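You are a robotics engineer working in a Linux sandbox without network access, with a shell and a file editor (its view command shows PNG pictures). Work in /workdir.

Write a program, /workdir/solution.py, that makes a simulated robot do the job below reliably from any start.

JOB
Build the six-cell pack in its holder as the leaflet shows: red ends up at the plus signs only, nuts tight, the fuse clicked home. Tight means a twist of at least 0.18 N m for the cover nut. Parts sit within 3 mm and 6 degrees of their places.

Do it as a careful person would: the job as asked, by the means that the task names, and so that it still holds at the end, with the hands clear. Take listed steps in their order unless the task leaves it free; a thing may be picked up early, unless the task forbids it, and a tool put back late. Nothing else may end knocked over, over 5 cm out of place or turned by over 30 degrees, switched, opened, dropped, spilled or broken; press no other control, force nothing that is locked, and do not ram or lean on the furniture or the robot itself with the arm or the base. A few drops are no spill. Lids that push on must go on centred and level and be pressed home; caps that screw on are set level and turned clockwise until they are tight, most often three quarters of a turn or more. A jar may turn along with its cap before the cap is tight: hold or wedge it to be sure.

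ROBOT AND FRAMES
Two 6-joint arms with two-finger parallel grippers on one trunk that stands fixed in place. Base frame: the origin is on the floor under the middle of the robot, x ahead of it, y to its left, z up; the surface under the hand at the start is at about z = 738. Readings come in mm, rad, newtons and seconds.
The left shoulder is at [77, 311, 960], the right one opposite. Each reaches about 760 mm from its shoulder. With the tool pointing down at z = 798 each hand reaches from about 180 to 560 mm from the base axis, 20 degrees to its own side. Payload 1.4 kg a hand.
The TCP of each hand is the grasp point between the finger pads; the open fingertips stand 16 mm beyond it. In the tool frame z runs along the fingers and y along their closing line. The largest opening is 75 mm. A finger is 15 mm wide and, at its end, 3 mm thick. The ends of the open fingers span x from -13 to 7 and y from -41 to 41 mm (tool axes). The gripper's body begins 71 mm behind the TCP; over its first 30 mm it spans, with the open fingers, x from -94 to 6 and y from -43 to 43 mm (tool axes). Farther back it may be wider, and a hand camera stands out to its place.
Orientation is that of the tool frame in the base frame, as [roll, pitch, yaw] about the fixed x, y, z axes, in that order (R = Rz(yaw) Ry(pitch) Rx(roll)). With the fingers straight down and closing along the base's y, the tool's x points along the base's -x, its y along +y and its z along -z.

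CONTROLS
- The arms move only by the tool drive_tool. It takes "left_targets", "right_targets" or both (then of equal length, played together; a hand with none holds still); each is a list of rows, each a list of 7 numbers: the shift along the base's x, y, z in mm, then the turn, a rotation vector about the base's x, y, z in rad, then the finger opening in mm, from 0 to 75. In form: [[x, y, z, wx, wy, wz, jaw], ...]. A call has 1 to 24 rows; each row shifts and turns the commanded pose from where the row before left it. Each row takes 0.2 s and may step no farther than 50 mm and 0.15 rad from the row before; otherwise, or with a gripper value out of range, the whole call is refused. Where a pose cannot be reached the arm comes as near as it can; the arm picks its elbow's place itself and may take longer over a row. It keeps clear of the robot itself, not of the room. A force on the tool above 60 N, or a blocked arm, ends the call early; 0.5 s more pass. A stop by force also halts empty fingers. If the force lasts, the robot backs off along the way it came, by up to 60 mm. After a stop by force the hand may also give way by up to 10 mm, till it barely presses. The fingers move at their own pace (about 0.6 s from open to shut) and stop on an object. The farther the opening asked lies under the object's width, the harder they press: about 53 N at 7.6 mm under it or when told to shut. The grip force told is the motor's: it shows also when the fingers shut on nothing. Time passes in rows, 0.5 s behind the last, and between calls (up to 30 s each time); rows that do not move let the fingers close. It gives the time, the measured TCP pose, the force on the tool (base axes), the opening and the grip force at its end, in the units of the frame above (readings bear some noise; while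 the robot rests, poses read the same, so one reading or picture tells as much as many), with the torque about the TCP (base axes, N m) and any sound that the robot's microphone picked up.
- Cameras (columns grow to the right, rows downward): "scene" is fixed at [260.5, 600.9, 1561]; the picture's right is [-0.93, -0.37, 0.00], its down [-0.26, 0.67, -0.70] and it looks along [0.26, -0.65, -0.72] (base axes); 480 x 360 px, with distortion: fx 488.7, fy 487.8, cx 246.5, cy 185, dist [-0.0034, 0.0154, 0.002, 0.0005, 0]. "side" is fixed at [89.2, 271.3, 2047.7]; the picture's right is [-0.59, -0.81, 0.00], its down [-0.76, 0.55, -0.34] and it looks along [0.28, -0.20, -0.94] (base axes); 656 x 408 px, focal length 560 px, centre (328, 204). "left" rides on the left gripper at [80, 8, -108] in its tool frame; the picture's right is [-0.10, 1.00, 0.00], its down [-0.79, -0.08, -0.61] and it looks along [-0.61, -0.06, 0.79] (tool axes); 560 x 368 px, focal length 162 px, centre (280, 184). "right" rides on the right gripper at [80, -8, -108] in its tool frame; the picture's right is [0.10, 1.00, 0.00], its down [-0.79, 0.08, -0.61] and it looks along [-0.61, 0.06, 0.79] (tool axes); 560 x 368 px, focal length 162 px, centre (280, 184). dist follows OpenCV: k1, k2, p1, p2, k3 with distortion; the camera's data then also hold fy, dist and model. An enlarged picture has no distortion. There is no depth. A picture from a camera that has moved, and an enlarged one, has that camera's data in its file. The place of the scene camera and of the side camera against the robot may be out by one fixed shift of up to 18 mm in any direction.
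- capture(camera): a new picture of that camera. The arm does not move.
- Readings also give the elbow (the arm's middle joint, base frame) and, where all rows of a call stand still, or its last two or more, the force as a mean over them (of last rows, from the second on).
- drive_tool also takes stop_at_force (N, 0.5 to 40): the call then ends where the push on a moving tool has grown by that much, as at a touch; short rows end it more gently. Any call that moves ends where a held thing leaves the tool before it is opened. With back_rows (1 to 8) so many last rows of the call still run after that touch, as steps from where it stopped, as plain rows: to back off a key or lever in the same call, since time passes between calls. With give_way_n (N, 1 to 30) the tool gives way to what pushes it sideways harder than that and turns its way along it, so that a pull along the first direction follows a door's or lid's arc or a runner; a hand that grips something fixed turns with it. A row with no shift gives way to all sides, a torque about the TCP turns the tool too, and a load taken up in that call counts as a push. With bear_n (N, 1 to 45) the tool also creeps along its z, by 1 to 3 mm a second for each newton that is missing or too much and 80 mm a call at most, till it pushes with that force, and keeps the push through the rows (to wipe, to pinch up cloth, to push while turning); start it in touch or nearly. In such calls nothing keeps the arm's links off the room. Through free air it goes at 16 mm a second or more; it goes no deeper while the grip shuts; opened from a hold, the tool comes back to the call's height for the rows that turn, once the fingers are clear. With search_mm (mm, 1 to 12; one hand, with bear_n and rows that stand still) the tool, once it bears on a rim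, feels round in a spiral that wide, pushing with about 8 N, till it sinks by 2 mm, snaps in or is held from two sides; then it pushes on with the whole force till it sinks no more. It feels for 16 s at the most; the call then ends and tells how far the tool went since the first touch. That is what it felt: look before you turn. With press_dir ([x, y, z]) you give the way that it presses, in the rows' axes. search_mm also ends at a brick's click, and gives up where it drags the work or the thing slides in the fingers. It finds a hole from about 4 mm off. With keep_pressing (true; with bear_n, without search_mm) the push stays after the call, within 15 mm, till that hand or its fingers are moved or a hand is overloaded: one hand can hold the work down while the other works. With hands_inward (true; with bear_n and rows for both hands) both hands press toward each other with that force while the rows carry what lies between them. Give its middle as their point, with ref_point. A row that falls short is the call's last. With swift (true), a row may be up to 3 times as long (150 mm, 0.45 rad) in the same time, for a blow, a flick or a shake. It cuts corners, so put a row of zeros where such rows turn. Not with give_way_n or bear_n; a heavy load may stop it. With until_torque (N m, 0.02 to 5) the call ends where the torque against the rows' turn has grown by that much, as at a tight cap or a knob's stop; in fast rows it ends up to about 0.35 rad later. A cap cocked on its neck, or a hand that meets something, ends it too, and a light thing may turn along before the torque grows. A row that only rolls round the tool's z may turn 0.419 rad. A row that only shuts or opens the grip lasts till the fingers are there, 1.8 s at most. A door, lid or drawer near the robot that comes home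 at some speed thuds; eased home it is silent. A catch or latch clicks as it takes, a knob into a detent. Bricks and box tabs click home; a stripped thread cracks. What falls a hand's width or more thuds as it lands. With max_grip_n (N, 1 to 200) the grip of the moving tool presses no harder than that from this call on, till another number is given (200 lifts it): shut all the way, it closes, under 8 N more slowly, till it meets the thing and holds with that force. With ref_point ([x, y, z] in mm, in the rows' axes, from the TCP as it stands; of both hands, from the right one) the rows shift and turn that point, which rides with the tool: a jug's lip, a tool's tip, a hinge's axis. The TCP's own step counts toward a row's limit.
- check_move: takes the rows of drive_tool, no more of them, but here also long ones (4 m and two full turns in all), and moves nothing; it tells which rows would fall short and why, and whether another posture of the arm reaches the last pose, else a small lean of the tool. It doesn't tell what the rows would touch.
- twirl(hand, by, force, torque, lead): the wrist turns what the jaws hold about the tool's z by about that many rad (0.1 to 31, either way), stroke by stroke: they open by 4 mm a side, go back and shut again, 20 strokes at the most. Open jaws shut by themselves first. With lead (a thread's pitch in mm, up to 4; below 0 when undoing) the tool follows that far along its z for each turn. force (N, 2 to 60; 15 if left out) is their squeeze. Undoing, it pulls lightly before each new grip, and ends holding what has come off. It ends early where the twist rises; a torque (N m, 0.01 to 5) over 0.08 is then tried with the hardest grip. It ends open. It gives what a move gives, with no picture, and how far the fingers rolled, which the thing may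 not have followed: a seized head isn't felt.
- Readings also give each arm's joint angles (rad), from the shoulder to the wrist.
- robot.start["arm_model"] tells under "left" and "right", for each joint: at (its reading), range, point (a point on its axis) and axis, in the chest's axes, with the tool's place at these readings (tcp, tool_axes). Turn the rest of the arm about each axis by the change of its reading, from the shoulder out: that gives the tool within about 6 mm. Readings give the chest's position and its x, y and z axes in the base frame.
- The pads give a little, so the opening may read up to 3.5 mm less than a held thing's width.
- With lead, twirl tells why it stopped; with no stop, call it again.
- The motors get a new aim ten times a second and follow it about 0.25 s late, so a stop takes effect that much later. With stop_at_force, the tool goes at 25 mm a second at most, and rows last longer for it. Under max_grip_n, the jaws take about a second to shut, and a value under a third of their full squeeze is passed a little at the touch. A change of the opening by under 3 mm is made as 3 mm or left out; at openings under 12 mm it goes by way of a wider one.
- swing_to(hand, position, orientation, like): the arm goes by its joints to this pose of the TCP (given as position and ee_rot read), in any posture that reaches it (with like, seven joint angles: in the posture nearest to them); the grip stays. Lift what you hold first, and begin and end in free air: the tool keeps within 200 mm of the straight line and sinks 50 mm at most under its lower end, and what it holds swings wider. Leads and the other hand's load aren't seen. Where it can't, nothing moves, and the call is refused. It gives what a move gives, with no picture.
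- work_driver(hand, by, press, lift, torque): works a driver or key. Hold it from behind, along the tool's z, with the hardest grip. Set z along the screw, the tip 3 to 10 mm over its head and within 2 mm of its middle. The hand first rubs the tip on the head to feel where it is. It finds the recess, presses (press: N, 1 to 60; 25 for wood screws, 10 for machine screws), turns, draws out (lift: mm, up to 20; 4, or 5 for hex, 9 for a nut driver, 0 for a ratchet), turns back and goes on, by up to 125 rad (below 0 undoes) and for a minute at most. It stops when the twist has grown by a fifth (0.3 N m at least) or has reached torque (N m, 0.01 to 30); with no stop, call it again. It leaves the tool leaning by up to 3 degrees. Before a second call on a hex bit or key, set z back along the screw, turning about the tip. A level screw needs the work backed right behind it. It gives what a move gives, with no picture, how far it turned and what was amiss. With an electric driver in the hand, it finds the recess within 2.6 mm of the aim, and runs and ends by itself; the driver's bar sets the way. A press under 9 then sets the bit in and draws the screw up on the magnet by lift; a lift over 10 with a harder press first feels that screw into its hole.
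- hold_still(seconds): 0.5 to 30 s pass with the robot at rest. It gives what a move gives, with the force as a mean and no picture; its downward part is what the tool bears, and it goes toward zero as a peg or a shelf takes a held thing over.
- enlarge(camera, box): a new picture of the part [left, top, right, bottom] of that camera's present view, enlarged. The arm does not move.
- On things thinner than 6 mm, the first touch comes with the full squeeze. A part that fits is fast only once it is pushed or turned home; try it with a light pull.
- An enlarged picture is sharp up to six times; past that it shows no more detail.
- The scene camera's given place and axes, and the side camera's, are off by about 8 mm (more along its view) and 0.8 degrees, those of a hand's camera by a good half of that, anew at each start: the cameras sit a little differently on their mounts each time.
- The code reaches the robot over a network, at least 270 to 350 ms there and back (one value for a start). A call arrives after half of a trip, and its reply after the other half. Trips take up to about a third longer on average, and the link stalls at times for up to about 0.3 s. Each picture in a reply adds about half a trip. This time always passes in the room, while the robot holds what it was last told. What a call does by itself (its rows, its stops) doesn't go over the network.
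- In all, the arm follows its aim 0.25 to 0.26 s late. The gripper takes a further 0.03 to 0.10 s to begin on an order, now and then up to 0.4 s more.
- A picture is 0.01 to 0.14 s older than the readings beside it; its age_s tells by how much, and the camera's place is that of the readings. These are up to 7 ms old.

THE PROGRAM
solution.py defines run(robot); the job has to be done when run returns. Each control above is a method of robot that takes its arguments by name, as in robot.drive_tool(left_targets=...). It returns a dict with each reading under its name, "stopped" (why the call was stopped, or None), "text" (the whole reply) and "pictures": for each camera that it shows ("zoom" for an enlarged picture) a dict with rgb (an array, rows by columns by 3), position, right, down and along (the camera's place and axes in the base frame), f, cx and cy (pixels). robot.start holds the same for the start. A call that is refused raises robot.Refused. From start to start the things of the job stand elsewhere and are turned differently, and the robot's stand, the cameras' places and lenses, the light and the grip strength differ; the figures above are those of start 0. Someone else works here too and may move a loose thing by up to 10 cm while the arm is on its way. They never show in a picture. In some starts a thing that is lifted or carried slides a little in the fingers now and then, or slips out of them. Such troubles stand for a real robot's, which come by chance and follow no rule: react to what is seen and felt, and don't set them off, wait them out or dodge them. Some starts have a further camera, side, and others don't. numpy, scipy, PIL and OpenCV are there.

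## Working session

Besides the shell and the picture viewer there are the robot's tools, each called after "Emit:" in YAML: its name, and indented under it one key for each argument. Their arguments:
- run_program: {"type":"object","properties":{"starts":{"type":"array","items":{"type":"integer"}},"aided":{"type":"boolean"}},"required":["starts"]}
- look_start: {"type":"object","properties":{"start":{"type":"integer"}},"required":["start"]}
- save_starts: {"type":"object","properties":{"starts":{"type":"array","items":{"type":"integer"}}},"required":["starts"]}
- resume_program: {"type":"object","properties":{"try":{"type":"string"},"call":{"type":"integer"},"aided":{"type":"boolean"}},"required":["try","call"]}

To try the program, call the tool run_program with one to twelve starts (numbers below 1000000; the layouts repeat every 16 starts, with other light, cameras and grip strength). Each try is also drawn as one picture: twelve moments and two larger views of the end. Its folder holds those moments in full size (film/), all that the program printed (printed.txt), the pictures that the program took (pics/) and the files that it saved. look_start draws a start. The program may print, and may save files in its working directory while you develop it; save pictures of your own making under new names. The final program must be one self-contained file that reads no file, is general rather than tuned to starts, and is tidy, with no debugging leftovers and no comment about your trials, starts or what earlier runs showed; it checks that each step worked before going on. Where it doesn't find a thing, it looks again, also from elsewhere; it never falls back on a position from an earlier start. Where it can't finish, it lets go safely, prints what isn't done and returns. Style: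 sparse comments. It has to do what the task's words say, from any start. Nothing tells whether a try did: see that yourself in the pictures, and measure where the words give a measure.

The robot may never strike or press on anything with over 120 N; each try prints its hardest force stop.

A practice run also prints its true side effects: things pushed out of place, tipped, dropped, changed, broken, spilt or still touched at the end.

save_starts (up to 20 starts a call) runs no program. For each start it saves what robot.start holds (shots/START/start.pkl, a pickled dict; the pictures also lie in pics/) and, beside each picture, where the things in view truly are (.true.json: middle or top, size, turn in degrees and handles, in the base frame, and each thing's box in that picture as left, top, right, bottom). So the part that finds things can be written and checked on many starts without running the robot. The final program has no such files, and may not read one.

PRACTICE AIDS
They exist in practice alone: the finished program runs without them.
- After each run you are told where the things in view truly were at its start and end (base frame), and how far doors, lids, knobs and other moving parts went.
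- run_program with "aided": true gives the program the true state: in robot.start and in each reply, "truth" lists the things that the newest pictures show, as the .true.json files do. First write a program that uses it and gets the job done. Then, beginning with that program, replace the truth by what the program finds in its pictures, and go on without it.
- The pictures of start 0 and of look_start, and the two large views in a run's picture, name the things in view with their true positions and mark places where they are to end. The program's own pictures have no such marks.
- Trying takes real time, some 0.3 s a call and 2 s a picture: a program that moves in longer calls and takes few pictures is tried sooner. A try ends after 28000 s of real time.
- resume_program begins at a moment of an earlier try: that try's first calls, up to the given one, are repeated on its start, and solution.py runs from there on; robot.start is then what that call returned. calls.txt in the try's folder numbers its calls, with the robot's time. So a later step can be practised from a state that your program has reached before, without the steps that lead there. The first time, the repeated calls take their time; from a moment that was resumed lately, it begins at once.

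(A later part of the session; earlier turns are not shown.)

```bash
cd /workdir && md5sum solution.py && ls && ls runs | tail -15 && cat runs/039_start105/printed.txt && tail -5 runs/039_start105/calls.txt && ls runs/039_start105 runs/039_start105/film
```

```text
d41779d0785f694a4259030c1d1fb698  solution.py
dev
exp
out
pics
runs
shots
solution.py
src
src_030
src_031
src_033
src_034
src_036
src_038
src_039
start0
038_start77
038_start79
038_start82
039_start100
039_start101
039_start102
039_start104
039_start105
039_start106
039_start107
039_start109
039_start110
039_start113
039_start114
039_start115
nut: the nut is not as it was seen
fuse: the fuse does not go home
fuse: the fuse does not go home
fuse: the fuse does not go home
fuse: the fuse is not in its place
fuse: no hand can take the fuse as it lies
fuse: no hand can take the fuse as it lies
fuse: no hand can take the fuse as it lies
fuse: no hand can take the fuse as it lies
Stopping: the fuse could not be fitted.
Not done: fuse
1292 2166.7 s enlarge
1293 2167.2 s enlarge
1294 2167.7 s enlarge
1295 2173.2 s drive_tool
1296 2176.4 s drive_tool
runs/039_start105:
calls.txt
film
film.png
pics
printed.txt
solution.py

runs/039_start105/film:
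00_0s.png
01_56s.png
02_127s.png
03_201s.png
04_317s.png
05_493s.png
06_754s.png
07_938s.png
08_1164s.png
09_1432s.png
10_1859s.png
11_2177s.png
```

```bash
cd /workdir && wc -l src/*.py && cat src/h_job.py
```

```text
  131 src/a_geom.py
  330 src/b_vision.py
   67 src/c_shapes.py
  212 src/d_arm.py
  217 src/e_plan.py
  167 src/f_scene.py
  311 src/g_bench.py
  326 src/h_job.py
 1761 total


# ------------------------------------------------------------------ the job

BOARD_SEAT, COVER_SEAT = 74.4, 30.7
LID = COVER_SEAT + COVER_H
FUSE_SEAT = LID + SOCKET_H

LEAFLET = [(kind, (i * PITCH, j * PITCH / 2, CELL_SEAT))
           for kind, i, j in ((PLUS, 0, 1), (PLUS, -1, -1), (PLUS, 1, -1),
                              (MINUS, -1, 1), (MINUS, 1, 1), (MINUS, 0, -1))]
LEAFLET += [(CONTACT_BOARD, (0, 0, BOARD_SEAT)), (PACK_COVER, (0, 0, COVER_SEAT)),
            (COVER_NUT, (POST, 0, LID)), (COVER_NUT, (-POST, 0, LID)), (PLUG_FUSE, (0, 0, FUSE_SEAT))]

# Heights of a part's origin over the plate: where it is clear of all, where it enters, where it may be let go
# if it sticks, where it is let go. play: how far off it may be as it enters. ends: how far from its middle it
# enters. push: the most that it is urged with (N).
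Way = collections.namedtuple("Way", "clear mouth enough stop play ends push")
WAYS = {PLUS: Way(90, DECK, 23, 18, 2.5, 0, 1.2), MINUS: Way(90, DECK, 23, 18, 2.5, 0, 1.2),
        CONTACT_BOARD: Way(112, POST_TOP, BOARD_SEAT + 3, BOARD_SEAT, 1, POST, 1.2),
        PACK_COVER: Way(114, POST_TOP - 52, COVER_SEAT + 3, COVER_SEAT, 1, POST, 1.2),
        COVER_NUT: Way(110, POST_TOP, 93, 90, 1.5, 0, 1.2),
        PLUG_FUSE: Way(124, FUSE_SEAT + 11.5, FUSE_SEAT + 12.3, FUSE_SEAT + 7.7, 1, 10, 3.6)}

# To press with shut fingers, and with a grip: their opening, the point of the tool that comes to the part's top,
# the yaws that will do, and the greatest force.
Push = collections.namedtuple("Push", "jaw point yaws most")
PUSHES = Push(0.0, np.array([5.5, 0, 16]), rad(np.arange(-60, 61, 15)), 26), Push(29 + SPARE, PINCH - 5 * EZ, [0], 44)


class Gauge:
    """Measures where the held part is against the pack, with the worker's camera and perhaps the other hand's."""

    def __init__(self, scene, seat, arm, *watchers):
        self.scene, self.seat, self.arm, self.drift = scene, seat, arm, np.eye(4)
        self.skews = {eye: (np.eye(4), ARM_DOUBT) for eye in (*watchers, arm)}
        self.read(8, afresh=True)

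    def views(self, eye, afresh):
        part, (holder, case) = self.arm.held, self.scene.built[:2]
        if afresh or not part.kind.small:
            yield eye.look(np.vstack([part.corners, holder.corners, case.corners]), 4)
        if part.kind.small:
            yield eye.look(around(np.vstack([part.corners, Thing(part.kind, case.T @ self.seat).corners]), 8))

    def read(self, slack=3, afresh=False):
        """Sets pose, the part's pose in the case's frame."""
        arm, part, case = self.arm, self.arm.held, self.scene.built[1]
        arm.check_grip()
        part.T = self.drift @ arm.T @ arm.hold
        estimates = [(inv(case.T) @ part.T, spread(slack, slack))]
        for eye, (skew, cov) in self.skews.items():
            hand = [] if eye is arm else [(fingers(arm.width), skew @ part.T @ inv(arm.hold), 1.5)]
            cov = cov + (spread(1.5, 0.2) if eye is arm else spread(0.3, 0.05))
            for i, view in enumerate(self.views(eye, afresh)):
                guess = view.tool @ arm.hold if eye is arm else skew @ part.T
                skew, cov = self.skews[eye] = self.scene.anchor(view, skew, cov, afresh and not i, hand)
            others = self.scene.scenery(view, part.middle, part, skew=skew) + hand
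            for reach in 3 if eye is arm else slack, 12:
                doubt = spread(reach, (reach, reach, 0.1 if part.kind.round else reach))
                fit = locate(view, part.kind.shape, [guess], doubt, reach, others, 1 if reach < 4 else 3)
                if fit.good:
                    unsure = fit.cov(spread(10, 5)) + carried(cov, fit.T, skew @ case.T)
                    estimates.append((inv(skew @ case.T) @ fit.T, unsure + spread(0.15, 0.1) + along(view, fit.T)))
                    arm.hold = inv(view.tool) @ fit.T if eye is arm else arm.hold
                    break
        if len(estimates) == 1:
            raise Setback(f"the {part.kind.name} is not to be seen in the fingers")
        self.pose = blend(estimates)
        part.T = case.T @ self.pose
        self.drift = part.T @ inv(arm.T @ arm.hold)


def along(view, T):
    """Covariance for how poorly one picture tells a distance."""
    ray = np.r_[apply(inv(T), view.T[:3, 3]), 0, 0, 0]
    return 0.005**2 * np.outer(ray, ray)


class Job(Bench):
    @property
    def case(self):
        return self.built[1]

    def skew(self, arm, doubted=None):
        """How far this arm's reckoning is off at the pack."""
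        view = arm.look(np.vstack([t.corners for t in self.built]), 4)
        return self.anchor(view, np.eye(4), ARM_DOUBT, True, doubted=doubted)[0]

    def rise(self, arm, thing, seat, level=0.8):
        """Measures a part that sits in the pack, and gives its height over its seat."""
        skew, kind = self.skew(arm, thing), thing.kind
        home = flat((*thing.T[:2, 3], seat + self.case.T[2, 3]), heading(thing.T[:3, 0]))
        most = WAYS[kind].enough - seat
        guesses = [skew @ home @ resting(h, 0, cocked) for h in np.arange(0, most + 2, 4)
                   for cocked in ((0, -10, 10) if kind is PLUG_FUSE else (0,))]
        view = arm.look(np.vstack([around(Thing(kind, T).corners, 3) for T in guesses]))
        lean, others = 3 if kind in (PLUS, MINUS, PLUG_FUSE) else 1, self.scenery(view, thing.middle, thing, skew=skew)
        fit = locate(view, kind.shape, guesses, spread((0.5, 0.5, 4), (lean, lean, 0.5)), 5, others, 6)
        off = (inv(skew @ home) @ fit.T)[:3, 3]
        sure = fit.good and fit.score + agreement(view, kind.shape, fit.T, others) > level
        if not sure or norm(off[:2]) > 3 or not -2.5 < off[2] < most + 3:
            raise Setback(f"the {kind.name} is not in its place")
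        thing.T = inv(skew) @ fit.T if kind in (PLUS, MINUS, CONTACT_BOARD) else shifted(home, off[2] * EZ)
        return off[2]

    def feed(self, gauge, way, aside):
        """Lowers the held part into its place in small steps, by sight. False if it sticks."""
        arm, part, stalls, last = gauge.arm, gauge.arm.held, 0, np.inf
        for _ in range(24):
            height = gauge.pose[2, 3] + way.ends * abs(gauge.pose[2, 0])
            over, off = height - way.mouth, norm((gauge.pose - gauge.seat)[:2, 3] - aside)
            drop = np.clip(0.6 * over + 0.5, 0.5, 20) * (off < 6)
            if over < -2.5 or over < 2.5 * way.play and off < way.play - 1:
                drop = min(height - way.stop, 16)
            if over < 1 and height > last - 0.4:
                stalls, drop = stalls + 1, 0.5
            elif over < -2.5:
                stalls = min(stalls, 1)
            last = height
            if height < way.stop + 2 or stalls > (3 if height < way.enough else 5) or arm.T[2, 3] - arm.goal[2, 3] > 14:
                break
            if stalls > 3:
                arm.wiggle(1.5 * stalls - 3.5)
            else:
                xy = gauge.pose[:2, 3] if part.kind.round and over < -6 else gauge.seat[:2, 3] + aside
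                want = self.case.T @ pose((*xy, gauge.pose[2, 3] - drop), gauge.seat[:3, :3])
                if part.kind.round:
                    want = pose(want[:3, 3], rot(between(part.T[:3, 2], EZ)) @ part.T[:3, :3])
                urge = wrench(-EZ * way.push * stalls / 3, part.T[:3, 3] - arm.T[:3, 3])
                arm.move(want @ inv(part.T) @ arm.goal, 4, urge)
            gauge.read()
        return height < way.enough and off < 2.5 * way.play + 1

    def plug(self, arm, point, travel, most):
        """Pushes the gripped fuse, at a point in the tool's frame, on into its socket."""
        arm.shift(EZ * (arm.T[2, 3] - travel - arm.goal[2, 3]), 4)
        arm.bear(apply(arm.goal, point), travel, most)

    def engage(self, gauge):
        """Pushes the held fuse in until it snaps, or is deep enough to stand by itself. False if it stays out."""
        for most in 20, 26, 35:
            self.plug(gauge.arm, gauge.arm.hold[:3, 3], gauge.pose[2, 3] - FUSE_SEAT, most)
            if gauge.arm.snapped:
                return True
            gauge.read()
            *aside, gap = (gauge.pose - gauge.seat)[:3, 3]
            if norm(aside) > 3.5 or not 6.5 < gap < 10.3:
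                break
        return norm(aside) < 3.5 and gap < 7.5

    def watchers(self, arm, x):
        """Brings the other hand's camera up, if there is a place for it."""
        other = self.other(arm)
        P = vantage(other, arm, arm.goal, apply(self.case.T, (x, 0, 92)),
                    np.vstack([self.built[0].corners, apply(arm.goal @ arm.hold, arm.held.kind.hull.points[::20])]))
        if P is None:
            return []
        other.jaw = 75.0
        self.cross(other, P)
        return [other]

    def insert(self, kind, x, y):
        """Fetches a part, feeds it into its place and lets go. Gives the arm, which is left over the part."""
        way, watchers = WAYS[kind], []
        lowest = FUSE_SEAT if kind is PLUG_FUSE else way.stop
        plan = self.fetch(kind, [self.case.T @ pose((x, y, lowest)) @ S for S in kind.turns])
        arm, part, seat = plan.arm, plan.arm.held, inv(self.case.T) @ plan.goal
        self.travel(arm, shifted(plan.goal, EZ * (way.clear - lowest)) @ inv(arm.hold))
        for again, aside in enumerate(np.array([(0, 0), (0, 0), (0.7, 0.7), (-0.7, -0.7), (0.7, -0.7), (-0.7, 0.7)])):
            if not watchers and (again or way.play < 2):
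                watchers = self.watchers(arm, x)
            arm.settle()
            self.sight_held(arm)
            gauge = Gauge(self, seat, arm, *watchers)
            if kind is PLUG_FUSE:
                aside = aside + (inv(self.case.T) @ self.part(PACK_COVER).T)[:2, 3]
            if self.feed(gauge, way, aside) and (kind is not PLUG_FUSE or self.engage(gauge)):
                break
            arm.shift(EZ * (arm.T[2, 3] - arm.goal[2, 3] + 8 + max(0, way.mouth - gauge.pose[2, 3])), 4, load=NO_LOAD)
        else:
            raise Setback(f"the {kind.name} does not go in")
        arm.shift(0 * EZ, load=NO_LOAD)
        arm.let_go(SPARE - 2)
        part.T = self.case.T @ seat
        self.loose.remove(part)
        self.built.append(part)
        return arm

    def part(self, kind):
        return next(t for t in reversed(self.built) if t.kind is kind)

    def hover(self, part):
        """Brings a hand over a part in the pack. Gives the arm and the pose at which it would touch or grip its top."""
        def touching(yaw, tilt):
            return tool((*part.middle[:2], part.corners[:, 2].max()), yaw, tilt) @ pose(-push.point)

        def merit(arm, yaw, tilt):
            return min(0.8, self.ease(part, arm, push.jaw, touching(square + yaw, tilt))) - tilt - 0.2 * abs(yaw)

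        push, square = PUSHES[part.kind is PLUG_FUSE], wrap(heading(self.case.T[:3, 1]), np.pi)
        arm, yaw, tilt = max(itertools.product(self.arms, push.yaws, TILTS[TILTS > 0.1]), key=lambda way: merit(*way))
        arm.jaw = max(arm.jaw, push.jaw + SPARE)
        self.travel(arm, shifted(touching(yaw, tilt), (51 - push.point[2]) * EZ))
        return arm, functools.partial(touching, square + yaw, tilt)

    def press(self, part, seat):
        """Presses a part down; the fuse is gripped, so that it stays straight until it snaps in. Gives the arm."""
        arm, touching = self.hover(part)
        travel, push = self.rise(arm, part, seat), PUSHES[part.kind is PLUG_FUSE]
        arm.jaw, over = push.jaw, (24 - push.point[2]) * EZ
        arm.move(shifted(self.skew(arm) @ touching(), over), 5)
        arm.trim(1.2)
        arm.shift(-over, 3)
        if push.jaw:
            arm.trim(1.2)
            arm.grip(0)
            self.plug(arm, push.point, travel, push.most)
            arm.grip(push.jaw)
        else:
            arm.bear(apply(arm.goal, push.point), travel, push.most)
        arm.shift(over + 27 * EZ, 8)
        arm.grip(50)
        return arm

    def stroke(self, nut):
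        """The arm, and the poses of the longest clockwise stroke that it can make round a nut."""
        axis, best = apply(self.case.T, (*apply(inv(self.case.T), nut.middle)[:2], LID + 3)), (0, None, None)
        for arm, tilt in itertools.product(self.arms, rad((20, 25, 30, 35, 40, 45))):
            P = tool(axis, 0, tilt) @ pose(-PINCH)
            P = shifted(P, EZ * (axis[2] - apply(P, TIP_CORNERS)[:, 2].min()))
            ring = [turned(P, EZ * yaw, axis) for yaw in rad(np.arange(150, -151, -6))]
            for easy, poses in itertools.groupby(ring, lambda T: self.ease(nut, arm, 18, T) > 0.3):
                poses = list(poses)
                cut = max(0, len(poses) - 24)
                if easy and (worth := min(len(poses), 26) - 20 * tilt + 20) > best[0]:
                    best = worth, arm, poses[cut // 2:][:24]
        if best[1] is None:
            raise Setback("no hand can turn the nut")
        return best[1:]

    def tighten(self, nut):
        """Runs a nut down, stroke by stroke, until it sits on the lid and resists."""
        arm, stroke = self.stroke(nut)
        stroke, lead = [inv(self.case.T) @ T for T in stroke], 0.8 * (len(stroke) - 1) / 60
        arm.jaw = 18 + SPARE
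        self.travel(arm, shifted(self.case.T @ stroke[0], 25 * EZ))
        firm, idle = 0, 0
        for _ in range(18):
            gap = self.rise(arm, nut, LID)
            if firm > 1 and gap < min(0.9 + 0.4 * firm, 2.5):
                return arm.shift(45 * EZ, 10)
            path = list(self.skew(arm) @ self.case.T @ stroke)
            arm.move(path[0], 5)
            arm.trim(1.2)
            idle += gap < 1
            for _ in range(int(np.clip(gap / lead, 1, 5))):
                arm.grip(0)
                try:
                    arm.play(path[1:], [wrench(-1.5 * (gap > 4.5) * EZ)] * len(path),
                             until_torque=0.3 if idle < 7 else 0.21)
                    firm = 0
                except Stopped as stop:
                    firm += "torque" in str(stop)
                arm.grip(18 + SPARE)
                done = min(range(len(path)), key=lambda i: norm(rotvec(inv(path[i]) @ arm.T)))
                arm.play(path[done::-1], [NO_LOAD] * len(path))
                if firm > 1:
                    break
        raise Setback("the nut does not come tight")

    def finish(self, arm, part, seat):
        """Sees a part home."""
        if part.kind is COVER_NUT:
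            return self.tighten(part)
        for last in False, False, True:
            gap, snapped = self.rise(arm, part, seat), any(a.snapped for a in self.arms)
            if gap < 1.5 + snapped and (snapped or last or part.kind is not PLUG_FUSE):
                return
            if not last:
                arm = self.press(part, seat)
        raise Setback(f"the {part.kind.name} does not go home")

    def recover(self, n, kind, place):
        """Empties the hands and looks at everything anew. The part in hand may have dropped into its place."""
        self.withdraw()
        self.built[n:] = [Thing(kind, self.case.T @ pose(place))]
        try:
            self.rise(self.hover(self.built[n])[0], self.built[n], place[2], level=1.3)
        except Setback:
            self.built.pop()
        self.survey()
        if sum(t.kind is kind for t in self.rest()) > STOCK[kind]:
            del self.built[n:]

    def step(self, n, kind, place):
        self.tried = []
        for arm in self.arms:
            arm.snapped = False
        for attempt in range(8):
            try:
                if attempt:
                    self.recover(n, kind, place)
                arm = self.insert(kind, *place[:2]) if len(self.built) <= n else self.hover(self.built[n])[0]
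                return self.finish(arm, self.built[n], place[2])
            except Exception as trouble:
                print(f"{kind.name}: {trouble}")
        raise Setback(f"the {kind.name} could not be fitted")


def run(robot):
    job, done = Job(robot), 0
    try:
        try:
            job.get_bearings()
        except Exception:
            job.get_bearings()
        for kind, place in LEAFLET:
            job.step(done + 2, kind, place)
            done += 1
    except Exception as trouble:
        print(f"Stopping: {trouble}.")
    for _ in range(2):
            job.withdraw()
    print("Not done: " + ", ".join(kind.name for kind, _ in LEAFLET[done:]) if LEAFLET[done:] else "The pack is built.")
```

```bash
cd /workdir && cat src/d_arm.py src/e_plan.py
```

```text
# ------------------------------------------------------------------ one arm

STIFFNESS = np.array([80.0, 80.0, 80.0, 10.0, 10.0, 10.0])
DROOP = np.array([1, 1.01, 1, 0.993, 1, 1])
NO_LOAD = np.zeros(6)


class Setback(Exception):
    """A step did not come off."""


class Stopped(Setback):
    """A move was ended early."""


def glide(A, B, step, least=1):
    """Poses along the straight way from A to B, at most step (mm) apart."""
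    shift, turn = B[:3, 3] - A[:3, 3], rotvec(B @ inv(A))
    n = max(least, int(max(norm(shift), 280 * norm(turn)) / step) + 1)
    return [pose(A[:3, 3] + t * shift, rot(t * turn) @ A[:3, :3]) for t in np.arange(1, n + 1) / n]


def sweep(hand, A, B, step):
    """The same with the joints turning evenly, easing in and out."""
    qa, qb = joints(hand, A), joints(hand, B)
    for n in itertools.count(1):
        path = [forward(hand, qa + (qb - qa) * (1 - np.cos(t)) / 2) for t in np.linspace(0, np.pi, n + 1)]
        if all(len(glide(a, b, step)) == 1 for a, b in itertools.pairwise(path)):
            return path[1:]


def wrench(force, arm=(0, 0, 0), torque=(0, 0, 0)):
    """A load for the tool to exert: a force that acts at arm (mm) from it, and a torque."""
    return np.r_[force, np.cross(arm, force) / 1000 + torque]


class Arm:
    """Works in true poses: the offsets of the joints and of the camera's mount are learnt from pictures.

    The joints are springs, so a load is exerted by aiming each of them that much beyond the goal.
    """

    def __init__(self, robot, hand):
        self.robot, self.hand, self.reply = robot, hand, robot.start
        self.lens = robot.start["pictures"][hand]
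        self.errors, self.jaw, self.held, self.hold = np.zeros(12), 75.0, None, None
        self.snapped, self.grey = False, None
        self.relax()
        self.mount = inv(self.T) @ camera_pose(self.lens)

    def read(self, name):
        return np.array(self.reply[f"{self.hand}_{name}"], float)

    @property
    def reading(self):
        return pose(self.read("position"), Rotation.from_euler("xyz", self.read("ee_rot")).as_matrix())

    @property
    def T(self):
        return forward(self.hand, DROOP * joints(self.hand, self.reading) + self.errors[:6])

    @property
    def eye(self):
        """The camera in the tool frame."""
        return self.mount @ twist(self.errors[6:])

    @property
    def width(self):
        return float(self.read("width"))

    def relax(self):
        self.aim, self.goal, self.sag, self.load = self.reading, self.T, np.zeros(6), NO_LOAD

    def play(self, path, loads=None, **options):
        """Drives through the poses, with a load for each, on top of the held thing's weight."""
        rows, aim, borne = [], self.aim, wrench(EZ * (self.held.kind.weight if self.held else 0))
        for T, load in zip(path, loads or [self.load] * len(path)):
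            q = joints(self.hand, T)
            if norm((forward(self.hand, q) - T)[:3, 3]) > 25:
                raise Setback("a place is out of reach")
            q = (q - self.errors[:6]) / DROOP + self.sag + levers(self.hand, q) @ (load + borne) / STIFFNESS
            for step in glide(aim, forward(self.hand, np.clip(q, Q_LOW, Q_HIGH)), 41):
                rows.append([*(step[:3, 3] - aim[:3, 3]), *rotvec(step @ inv(aim)), self.jaw])
                aim = step
        for i in range(0, len(rows), 24):
            self.send(rows[i:i + 24], **options)
        self.aim, self.goal, self.load = aim, T, load

    def send(self, rows, **options):
        self.reply = self.robot.drive_tool(**{f"{self.hand}_targets": np.array(rows, float).tolist()}, **options)
        self.snapped |= bool(re.search("heard:.*(snap|click)", self.reply["text"]))
        if self.reply["stopped"] or "out of reach" in self.reply["text"]:
            self.relax()
            raise Stopped(self.reply["stopped"] or f"the {self.hand} arm fell short")

    def move(self, T, step=20, load=None, rows=1, **options):
        """Straight to a pose, the load changing evenly on the way."""
        path = glide(self.goal, T, step, rows)
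        loads = np.linspace(self.load, self.load if load is None else load, len(path) + 1)[1:]
        self.play(path, list(loads), **options)

    def shift(self, d, step=20, **options):
        self.move(shifted(self.goal, d), step, **options)

    def wiggle(self, radius):
        t = np.linspace(0, 1, 24)
        spiral = radius * np.sin(np.pi * t**1.6) * np.exp(6j * np.pi * t)
        self.play([shifted(self.goal, (z.real, z.imag, 0)) for z in spiral])

    def bear(self, point, travel, most):
        """Pushes down at a point, harder and harder, until something snaps or the tool has gone too far."""
        lever = point - self.goal[:3, 3]
        with contextlib.suppress(Stopped):
            for force in np.arange(2, most + 1, 3):
                self.shift(0 * EZ, load=wrench(-force * EZ, lever), rows=5)
                if self.snapped or norm((self.goal - self.T)[:3, 3]) > travel + 5 + 0.35 * force:
                    break
        self.shift(0 * EZ, load=NO_LOAD, rows=8)

    def settle(self):
        """Takes the place where the tool has come to rest as its goal."""
        self.sag = np.clip(self.sag + joints(self.hand, self.goal) - joints(self.hand, self.T), -0.02, 0.02)
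        self.goal = self.T

    def trim(self, within=1.5, tries=3):
        """Takes up what the soft joints leave between the tool and its goal."""
        goal = self.goal
        for _ in range(tries):
            miss = untwist(inv(goal) @ self.T)
            if max(norm(miss[:3]), 100 * norm(miss[3:])) < within:
                break
            self.settle()
            self.move(goal)

    def grip(self, jaw):
        self.jaw = min(jaw, 75.0)
        if abs(self.width - self.jaw) > 1:
            self.send([[0] * 6 + [self.jaw]])

    def check_grip(self):
        if self.held is None or self.width < 5:
            self.held = None
            raise Setback("the part has slipped out of the fingers")

    def let_go(self, spare):
        self.grip(self.width + spare + 1)
        self.held = None
        self.shift(45 * EZ, 12, load=NO_LOAD)

    def look(self, points, pad=3):
        """An enlarged picture that holds these points, as far as the camera can see them."""
        whole = View(self.lens, self.T @ self.eye)
        uv = np.clip(whole.project(points), 0, whole.size)
        size = whole.size * np.clip(((np.ptp(uv, axis=0) + 2 * pad) / whole.size).max(), 1 / 6, 1)
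        corner = np.clip((uv.min(0) + uv.max(0) - size) / 2, 0, whole.size - size)
        return self.zoom(np.r_[corner, corner + size])

    def zoom(self, frame):
        reply = self.robot.enlarge(camera=self.hand, box=np.rint(frame).astype(int).tolist())
        return self.view(reply["pictures"]["zoom"])

    def panorama(self):
        """All that the camera sees below the fingers, put together from six enlarged pictures."""
        whole, slots = View(self.lens, None), []
        for row, column in itertools.product(range(2), range(3)):
            corner = whole.size * (column, row)
            tile = self.zoom(np.r_[corner, corner + whole.size] / 3)
            scale = 3 * whole.f / tile.f
            warp = np.c_[np.diag(scale), 3 * whole.centre + 1 - corner - scale * tile.centre]
            slots.append(cv2.warpAffine(tile.rgb, warp, whole.size, borderMode=cv2.BORDER_REPLICATE))
        rgb = np.vstack([np.hstack(slots[:3]), np.hstack(slots[3:])])
        self.grey = tone(np.median(rgb[::8, ::8], axis=(0, 1)))
        return self.view({**tile.picture, "rgb": rgb, **{key: 3 * self.lens[key] for key in ("f", "cx", "cy")}})

    def view(self, picture):
        q = DROOP * joints(self.hand, camera_pose(picture) @ inv(self.mount))
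        return View(picture, forward(self.hand, q + self.errors[:6]) @ self.eye, self, q)


class Calibration:
    """Solves for both arms' errors and the holder's pose from sightings of the holder and the fingers."""
    SIGMA = np.r_[[0.04] * 6, [4.0] * 3, [0.01] * 3]

    def __init__(self, arms):
        self.arms, self.sightings, self.holder = arms, [], None

    def add(self, view, fit, on_hand=False):
        slack = spread(0.4, 0.5) if on_hand else spread(0.7, 0.1, fit.T, view.tool)
        self.sightings.append((view.arm, None if on_hand else view.q, inv(fit.T) @ view.T,
                               inv(np.linalg.cholesky(2 * fit.cov() + slack))))
        if self.holder is None and not on_hand:
            self.holder = flat(fit.T[:3, 3], heading(fit.T[:3, 0]))
        start = np.r_[np.zeros(4), *(a.errors for a in self.arms)]
        best = least_squares(self.misfit, start, method="lm", x_scale="jac", ftol=1e-2).x
        for a, errors in zip(self.arms, best[4:].reshape(-1, 12)):
            a.goal = forward(a.hand, joints(a.hand, a.goal) + (errors - a.errors)[:6])
            a.errors = errors
        if self.holder is not None:
            self.holder = self.holder @ flat(best[:3], best[3])

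    def misfit(self, v):
        errors = dict(zip(self.arms, v[4:].reshape(-1, 12)))
        rest = [v[:4] / (100, 100, 100, 1), *(e / self.SIGMA for e in errors.values())]
        for arm, q, camera, whiten in self.sightings:
            eye = arm.mount @ twist(errors[arm][6:])
            if q is not None:
                eye = inv(self.holder @ flat(v[:3], v[3])) @ forward(arm.hand, q + errors[arm][:6]) @ eye
            miss = whiten @ untwist(camera @ inv(eye))
            rest.append(miss / (1 + (miss / 4) ** 2) ** 0.2)
        return np.concatenate(rest)


# ------------------------------------------------------ clearance and grasps

class Hull:
    """Convex pieces that stand for a body when clearances are reckoned."""

    def __init__(self, solids, step=4.0):
        most = max(len(s.offsets) for s in solids)
        self.normals = np.array([np.resize(s.normals, (most, 3)) for s in solids])
        self.offsets = np.array([np.resize(s.offsets, most) for s in solids])
        self.middles, self.radii = np.array([s.middle for s in solids]), np.array([s.radius for s in solids])
        points = []
        for s in solids:
            faces = abs(s.corners @ s.normals.T - s.offsets) < 1e-3
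            for i, j in itertools.combinations(range(len(s.corners)), 2):
                if (faces[i] & faces[j]).sum() > 1:
                    a, b = s.corners[i], s.corners[j]
                    points.append(np.linspace(a, b, int(norm(a - b) / step) + 2))
        self.points = np.unique(np.vstack(points).round(1), axis=0)
        self.middle = self.points.mean(0)
        self.radius = norm(self.points - self.middle, axis=1).max()

    def distance(self, points, within):
        points = points[norm(points - self.middle, axis=1) < self.radius + within]
        if not len(points):
            return within
        near = (norm(points.mean(0) - self.middles, axis=1) < self.radii + within + norm(np.ptp(points, axis=0)))
        planes = points @ self.normals[near].reshape(-1, 3).T - self.offsets[near].ravel()
        return planes.reshape(len(points), near.sum(), self.offsets.shape[1]).max(2).min(initial=within)

    def gap(self, T, other, at=np.eye(4), within=25.0):
        M = inv(at) @ T
        if norm(apply(M, self.middle) - other.middle) > self.radius + other.radius + within:
            return within
        return min(other.distance(apply(M, self.points), within), self.distance(apply(inv(M), other.points), within))


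def slab(low, high):
    return Solid(list(itertools.product(*zip(low, high))), "table")


def prism(x, y, r, z0, z1):
    a = (np.arange(8) + 0.5) * np.pi / 4
    return Solid([(x + 1.04 * r * np.cos(t), y + 1.04 * r * np.sin(t), z) for t in a for z in (z0, z1)], "table")


@functools.cache
def finger_hull(opening):
    return Hull(fingers(opening), 3)


def wrist_hull():
    stalk = Solid([(x, y, z + h) for x, z in ((-20, -160), (80, -108)) for y in (-12, 12) for h in (-10, 10)], "table")
    return Hull([slab((-96, -64, -101), (8, 64, -58)), prism(-44, 0, 40, -170, -101), prism(-44, 0, 62, -270, -150),
                 slab((63, -24, -125), (97, 24, -91)), stalk], 8)


WRIST = wrist_hull()
TILTS = rad(np.arange(-35, 71, 5))
PINCH = np.array([-1.5, 0, 8.5])
TIP_CORNERS = np.array([(x, y, 16) for x in (-5.5, 5.5) for y in (-1, 1)])
HAND = np.vstack([WRIST.points, finger_hull(60).points])


def resting(height, roll=0, pitch=0):
    return pose(EZ * height, rot(EY * rad(pitch)) @ rot(EX * rad(roll)))


class Kind:
    """A sort of thing.

    cues: the colour it is noticed by, and those to try if it has fallen. faces: how it may rest, the likeliest first.
    turns: the yaws that leave it looking the same. grips: (closing axis, middle, width) in its own frame. weight: in N.
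    """

    def __init__(self, name, shape, solids, cues=("warm",), faces=(np.eye(4),), turns=1, grips=(), weight=0.0):
        self.name, self.shape, self.hull, self.cues, self.faces = name, shape, Hull(solids), cues, faces
        self.turns = [flat((0, 0, 0), k * 2 * np.pi / turns) for k in range(turns)]
        self.round, self.small, self.grips, self.weight = turns > 2, self.hull.radius < 25, grips, weight


PLUS, MINUS = (Kind(name, shape, [prism(0, 0, CELL_R, 0, CELL_H)], ("cool", "cool"), [resting(0), resting(CELL_R, 90)],
                    24, [(EX, (0, 0, CELL_H - 5.5), 2 * CELL_R)], 0.65)
               for name, shape in (("red-up cell", PLUS_CELL), ("red-down cell", MINUS_CELL)))
COVER_NUT = Kind("nut", NUT, [prism(0, 0, 9, 0, NUT_H)], ("red", "red"), [resting(0), resting(8.6, 90)], 24,
                 [(EX, (0, 0, 8), 18)])
CONTACT_BOARD = Kind("contact board", BOARD, [slab((-51, -24.5, 0), (51, 24.5, 8))], ("cool", "cool", "light"),
                     [resting(0), *(resting(49, 0, 72 * s) for s in BOTH), resting(8.2, 180)], 1,
                     [(EY, (x, 0, 5), BOARD_W) for x in (0, -34, 34)], 0.2)
PACK_COVER = Kind("cover", COVER,
                  [slab((-55, -29, 0), (55, 29, COVER_H)), slab((-16.4, -5, 0), (16.4, 5, COVER_H + SOCKET_H))],
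                  ("dark", "blue"), [resting(0), resting(29, 90), resting(55, 0, 90), resting(61.5, 153)], 2,
                  [(EY, (0, 0, COVER_H - 12), 58), *((EY, (32 * s, 0, 27), 58) for s in BOTH),
                   (EX, (0, 0, COVER_H + 10), 32.7), (EY, (0, 0, COVER_H + 10), 10.5)], 0.3)
PLUG_FUSE = Kind("fuse", FUSE, [slab((-14.5, -4.5, 0), (14.5, 4.5, 20.2)), slab((-11.7, -0.5, -11.5), (11.7, 0.5, 0))],
                 ("red", "red"), [resting(4.5, 90), resting(18.5), resting(14, 120), resting(11.2, 90, 30),
                                  resting(14.5, 0, 90), resting(20.2, 180)], 2,
                 [(EX, (0, 0, 15), 29), (EX, (0, 0, 6), 29), *((EZ, (7 * s, 0, 4.35), 31.7) for s in BOTH)])
PACK_HOLDER = Kind("holder", HOLDER,
                   [slab((-80, -55, -PLATE), (80, 55, 1)), slab((-60.5, -35.6, 0), (60.5, 35.6, 9.2))])
CELL_CASE = Kind("case", CASE,
                 [slab((-55, -30, 0), (64, 30, DECK)), *(prism(POST * s, 0, 2.4, DECK, POST_TOP) for s in BOTH)])
PACK = Kind("holder with its case", HOLDER + CASE, [slab((-80, -55, -PLATE), (80, 55, 1))], faces=[resting(PLATE)])
CELL_RACK = Kind("cell block", CELL_BLOCK, [slab((-112, -26, 0), (112, 26, 26))], turns=2)
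FUSE_RACK = Kind("fuse block", FUSE_BLOCK,
                 [slab((-28, -23, 0), (28, 23, 7)), slab((-18.4, -7.2, 7), (18.4, 7.2, 18.5))],
                 faces=[resting(0), resting(18.5, 180)], turns=2)


class Thing:
    """fallen: it may lie on other things, or lean on them."""

    def __init__(self, kind, T, fallen=False):
        self.kind, self.T, self.fallen = kind, T, fallen

    @property
    def corners(self):
        return apply(self.T, corners_of(self.kind.shape))

    @property
    def middle(self):
        return apply(self.T, self.kind.hull.middle)

    @property
    def upright(self):
        return self.T[2, 2] > 0.8

    @property
    def alike(self):
        """The poses that it may just as well be said to have."""
        return [self.T @ S for S in self.kind.turns] if self.kind.round and self.upright else [self.T]


def clearance(T, opening, things, table):
    """The room (mm) round the fingers, and round the rest of the hand, at this pose."""
    tips, (x, _, z) = finger_hull(round(opening)), apply(T, WRIST.points).T
    stand = np.maximum(x - 154, np.minimum(x - 106, z - 916))
    return (min((tips.gap(T, t.kind.hull, t.T) for t in things), default=25.0),
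            min([z.min() - table, stand.min(), *(WRIST.gap(T, t.kind.hull, t.T) for t in things)]))


def comfort(hand, T, opening, things, table):
    """How well a pose suits an arm: 1 is easy, under 0 won't do."""
    free = leeway(hand, T)
    if free < 0.06 or (free := min(free, leeway(hand, shifted(T, 50 * EZ)) + 0.03)) < 0.06:
        return -1.0
    q = joints(hand, T)
    tips, rest = clearance(T, opening, things, table)
    marks = np.array([(free - 0.06) / 0.3, (q[2] - 0.6) / 0.6, (tips - 0.5) / 7, (rest - 4) / 16,
                      (0.15 - T[2, 2]) / 0.65])
    if marks.min() < 0:
        return -1.0
    strain = abs(q[4] - np.pi / 2) + abs(T[2, 0] + 0.4)
    return 0.3 + min(1.0, marks.min()) + 0.05 * np.minimum(marks, 1).sum() - 0.08 * strain


def grasps(thing):
    """(width, tool pose in the thing's frame) for each way to pinch it with the fingertips clear of the table."""
    kind, up = thing.kind, thing.T[2, :3]
    level = max((face[:3, :3] * (s, s, 1) for face in kind.faces for s in BOTH), key=lambda R: R[2] @ up)
    floor = (kind.hull.points @ up).min() + 1
    for (axis, middle, width), sign, tilt in itertools.product(kind.grips, BOTH[len(thing.alike) > 1:], TILTS):
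        if abs(level[2] @ axis) < 0.5:
            across = sign * axis
            down = unit(across * (level[2] @ across) - level[2])
            G = pose(middle, np.c_[np.cross(across, down), across, down] @ rot(-EY * tilt)) @ pose(-PINCH)
            G = shifted(G, up * max(0.0, floor - (apply(G, TIP_CORNERS * (1, width / 2 + 6, 1)) @ up).min()))
            if min(finger_hull(round(width + 4)).gap(G, kind.hull) + 0.5, WRIST.gap(G, kind.hull) - 3) > 0:
                yield width, G


def swivelled(T, angle):
    """A tool pose turned about the vertical through its pinch."""
    return turned(T, EZ * angle, apply(T, PINCH)) if angle else T


def breadth(width, swivel):
    return width / np.cos(swivel) + 22 * np.tan(abs(swivel))


def beads(hand, T):
    """An arm as a string of balls, the fingertips first: middles and radii."""
    frames = links(hand, joints(hand, T))
    elbow, wrist = frames[2][:3, 3], frames[3][:3, 3]
    middles = np.vstack([apply(T, [(-5, 0, -15), (80, 0, -108), (-35, 0, -80), (-44, 0, -170)]),
                         np.linspace(wrist, elbow, 5)])
    return middles, np.array([45, 30, 75, 60, 55, 50, 50, 50, 60])


def apart(a, b):
    return (norm(a[0][:, None] - b[0], axis=2) - a[1][:, None] - b[1]).min()


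def vantage(watcher, worker, T, target, whole):
    """A pose from which one hand's camera sees what the other hand does at T, and the whole work; or None."""
    middles, radii = busy = beads(worker.hand, T)
    own_ray, best = unit(target - apply(T, worker.eye[:3, 3])), (-np.inf, None)
    for far, rise, bearing in itertools.product((230, 280, 340), rad((25, 38)), rad(np.arange(-120, 121, 10))):
        ray = rot(EZ * bearing) @ rot(EY * rise) @ EX
        along = np.clip((target - middles[1:]) @ ray, 0, far)
        open_view = (norm(target - np.outer(along, ray) - middles[1:], axis=1) - radii[1:]).min()
        across = abs(np.sin(bearing - heading(own_ray)))
        worth = 2 * min(across, 1.5 - across) - far / 300 + min(open_view, 30) / 30
        for aside, tilt in itertools.product(rad((0, -20, 20, -35, 35)), rad((35, 45, 25, 55, 15))):
            if worth < best[0]:
                break
            P = tool((0, 0, 0), bearing + aside, tilt)
            P = shifted(P, target - far * ray - apply(P, watcher.eye[:3, 3]))
            view = View(watcher.lens, P @ watcher.eye)
            cut = 1 - view.inside(view.project(whole)).mean()
            _, down, ahead = ray @ view.T[:3, :3]
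            if (worth - cut > best[0] and -0.7 * ahead < down < -0.2 * ahead and P[2, 3] > target[2] + 45
                    and leeway(watcher.hand, P) > 0.15 and joints(watcher.hand, P)[2] > 0.7
                    and apart(beads(watcher.hand, P), busy) > 45):
                best = worth - cut, P
    return best[1]
```

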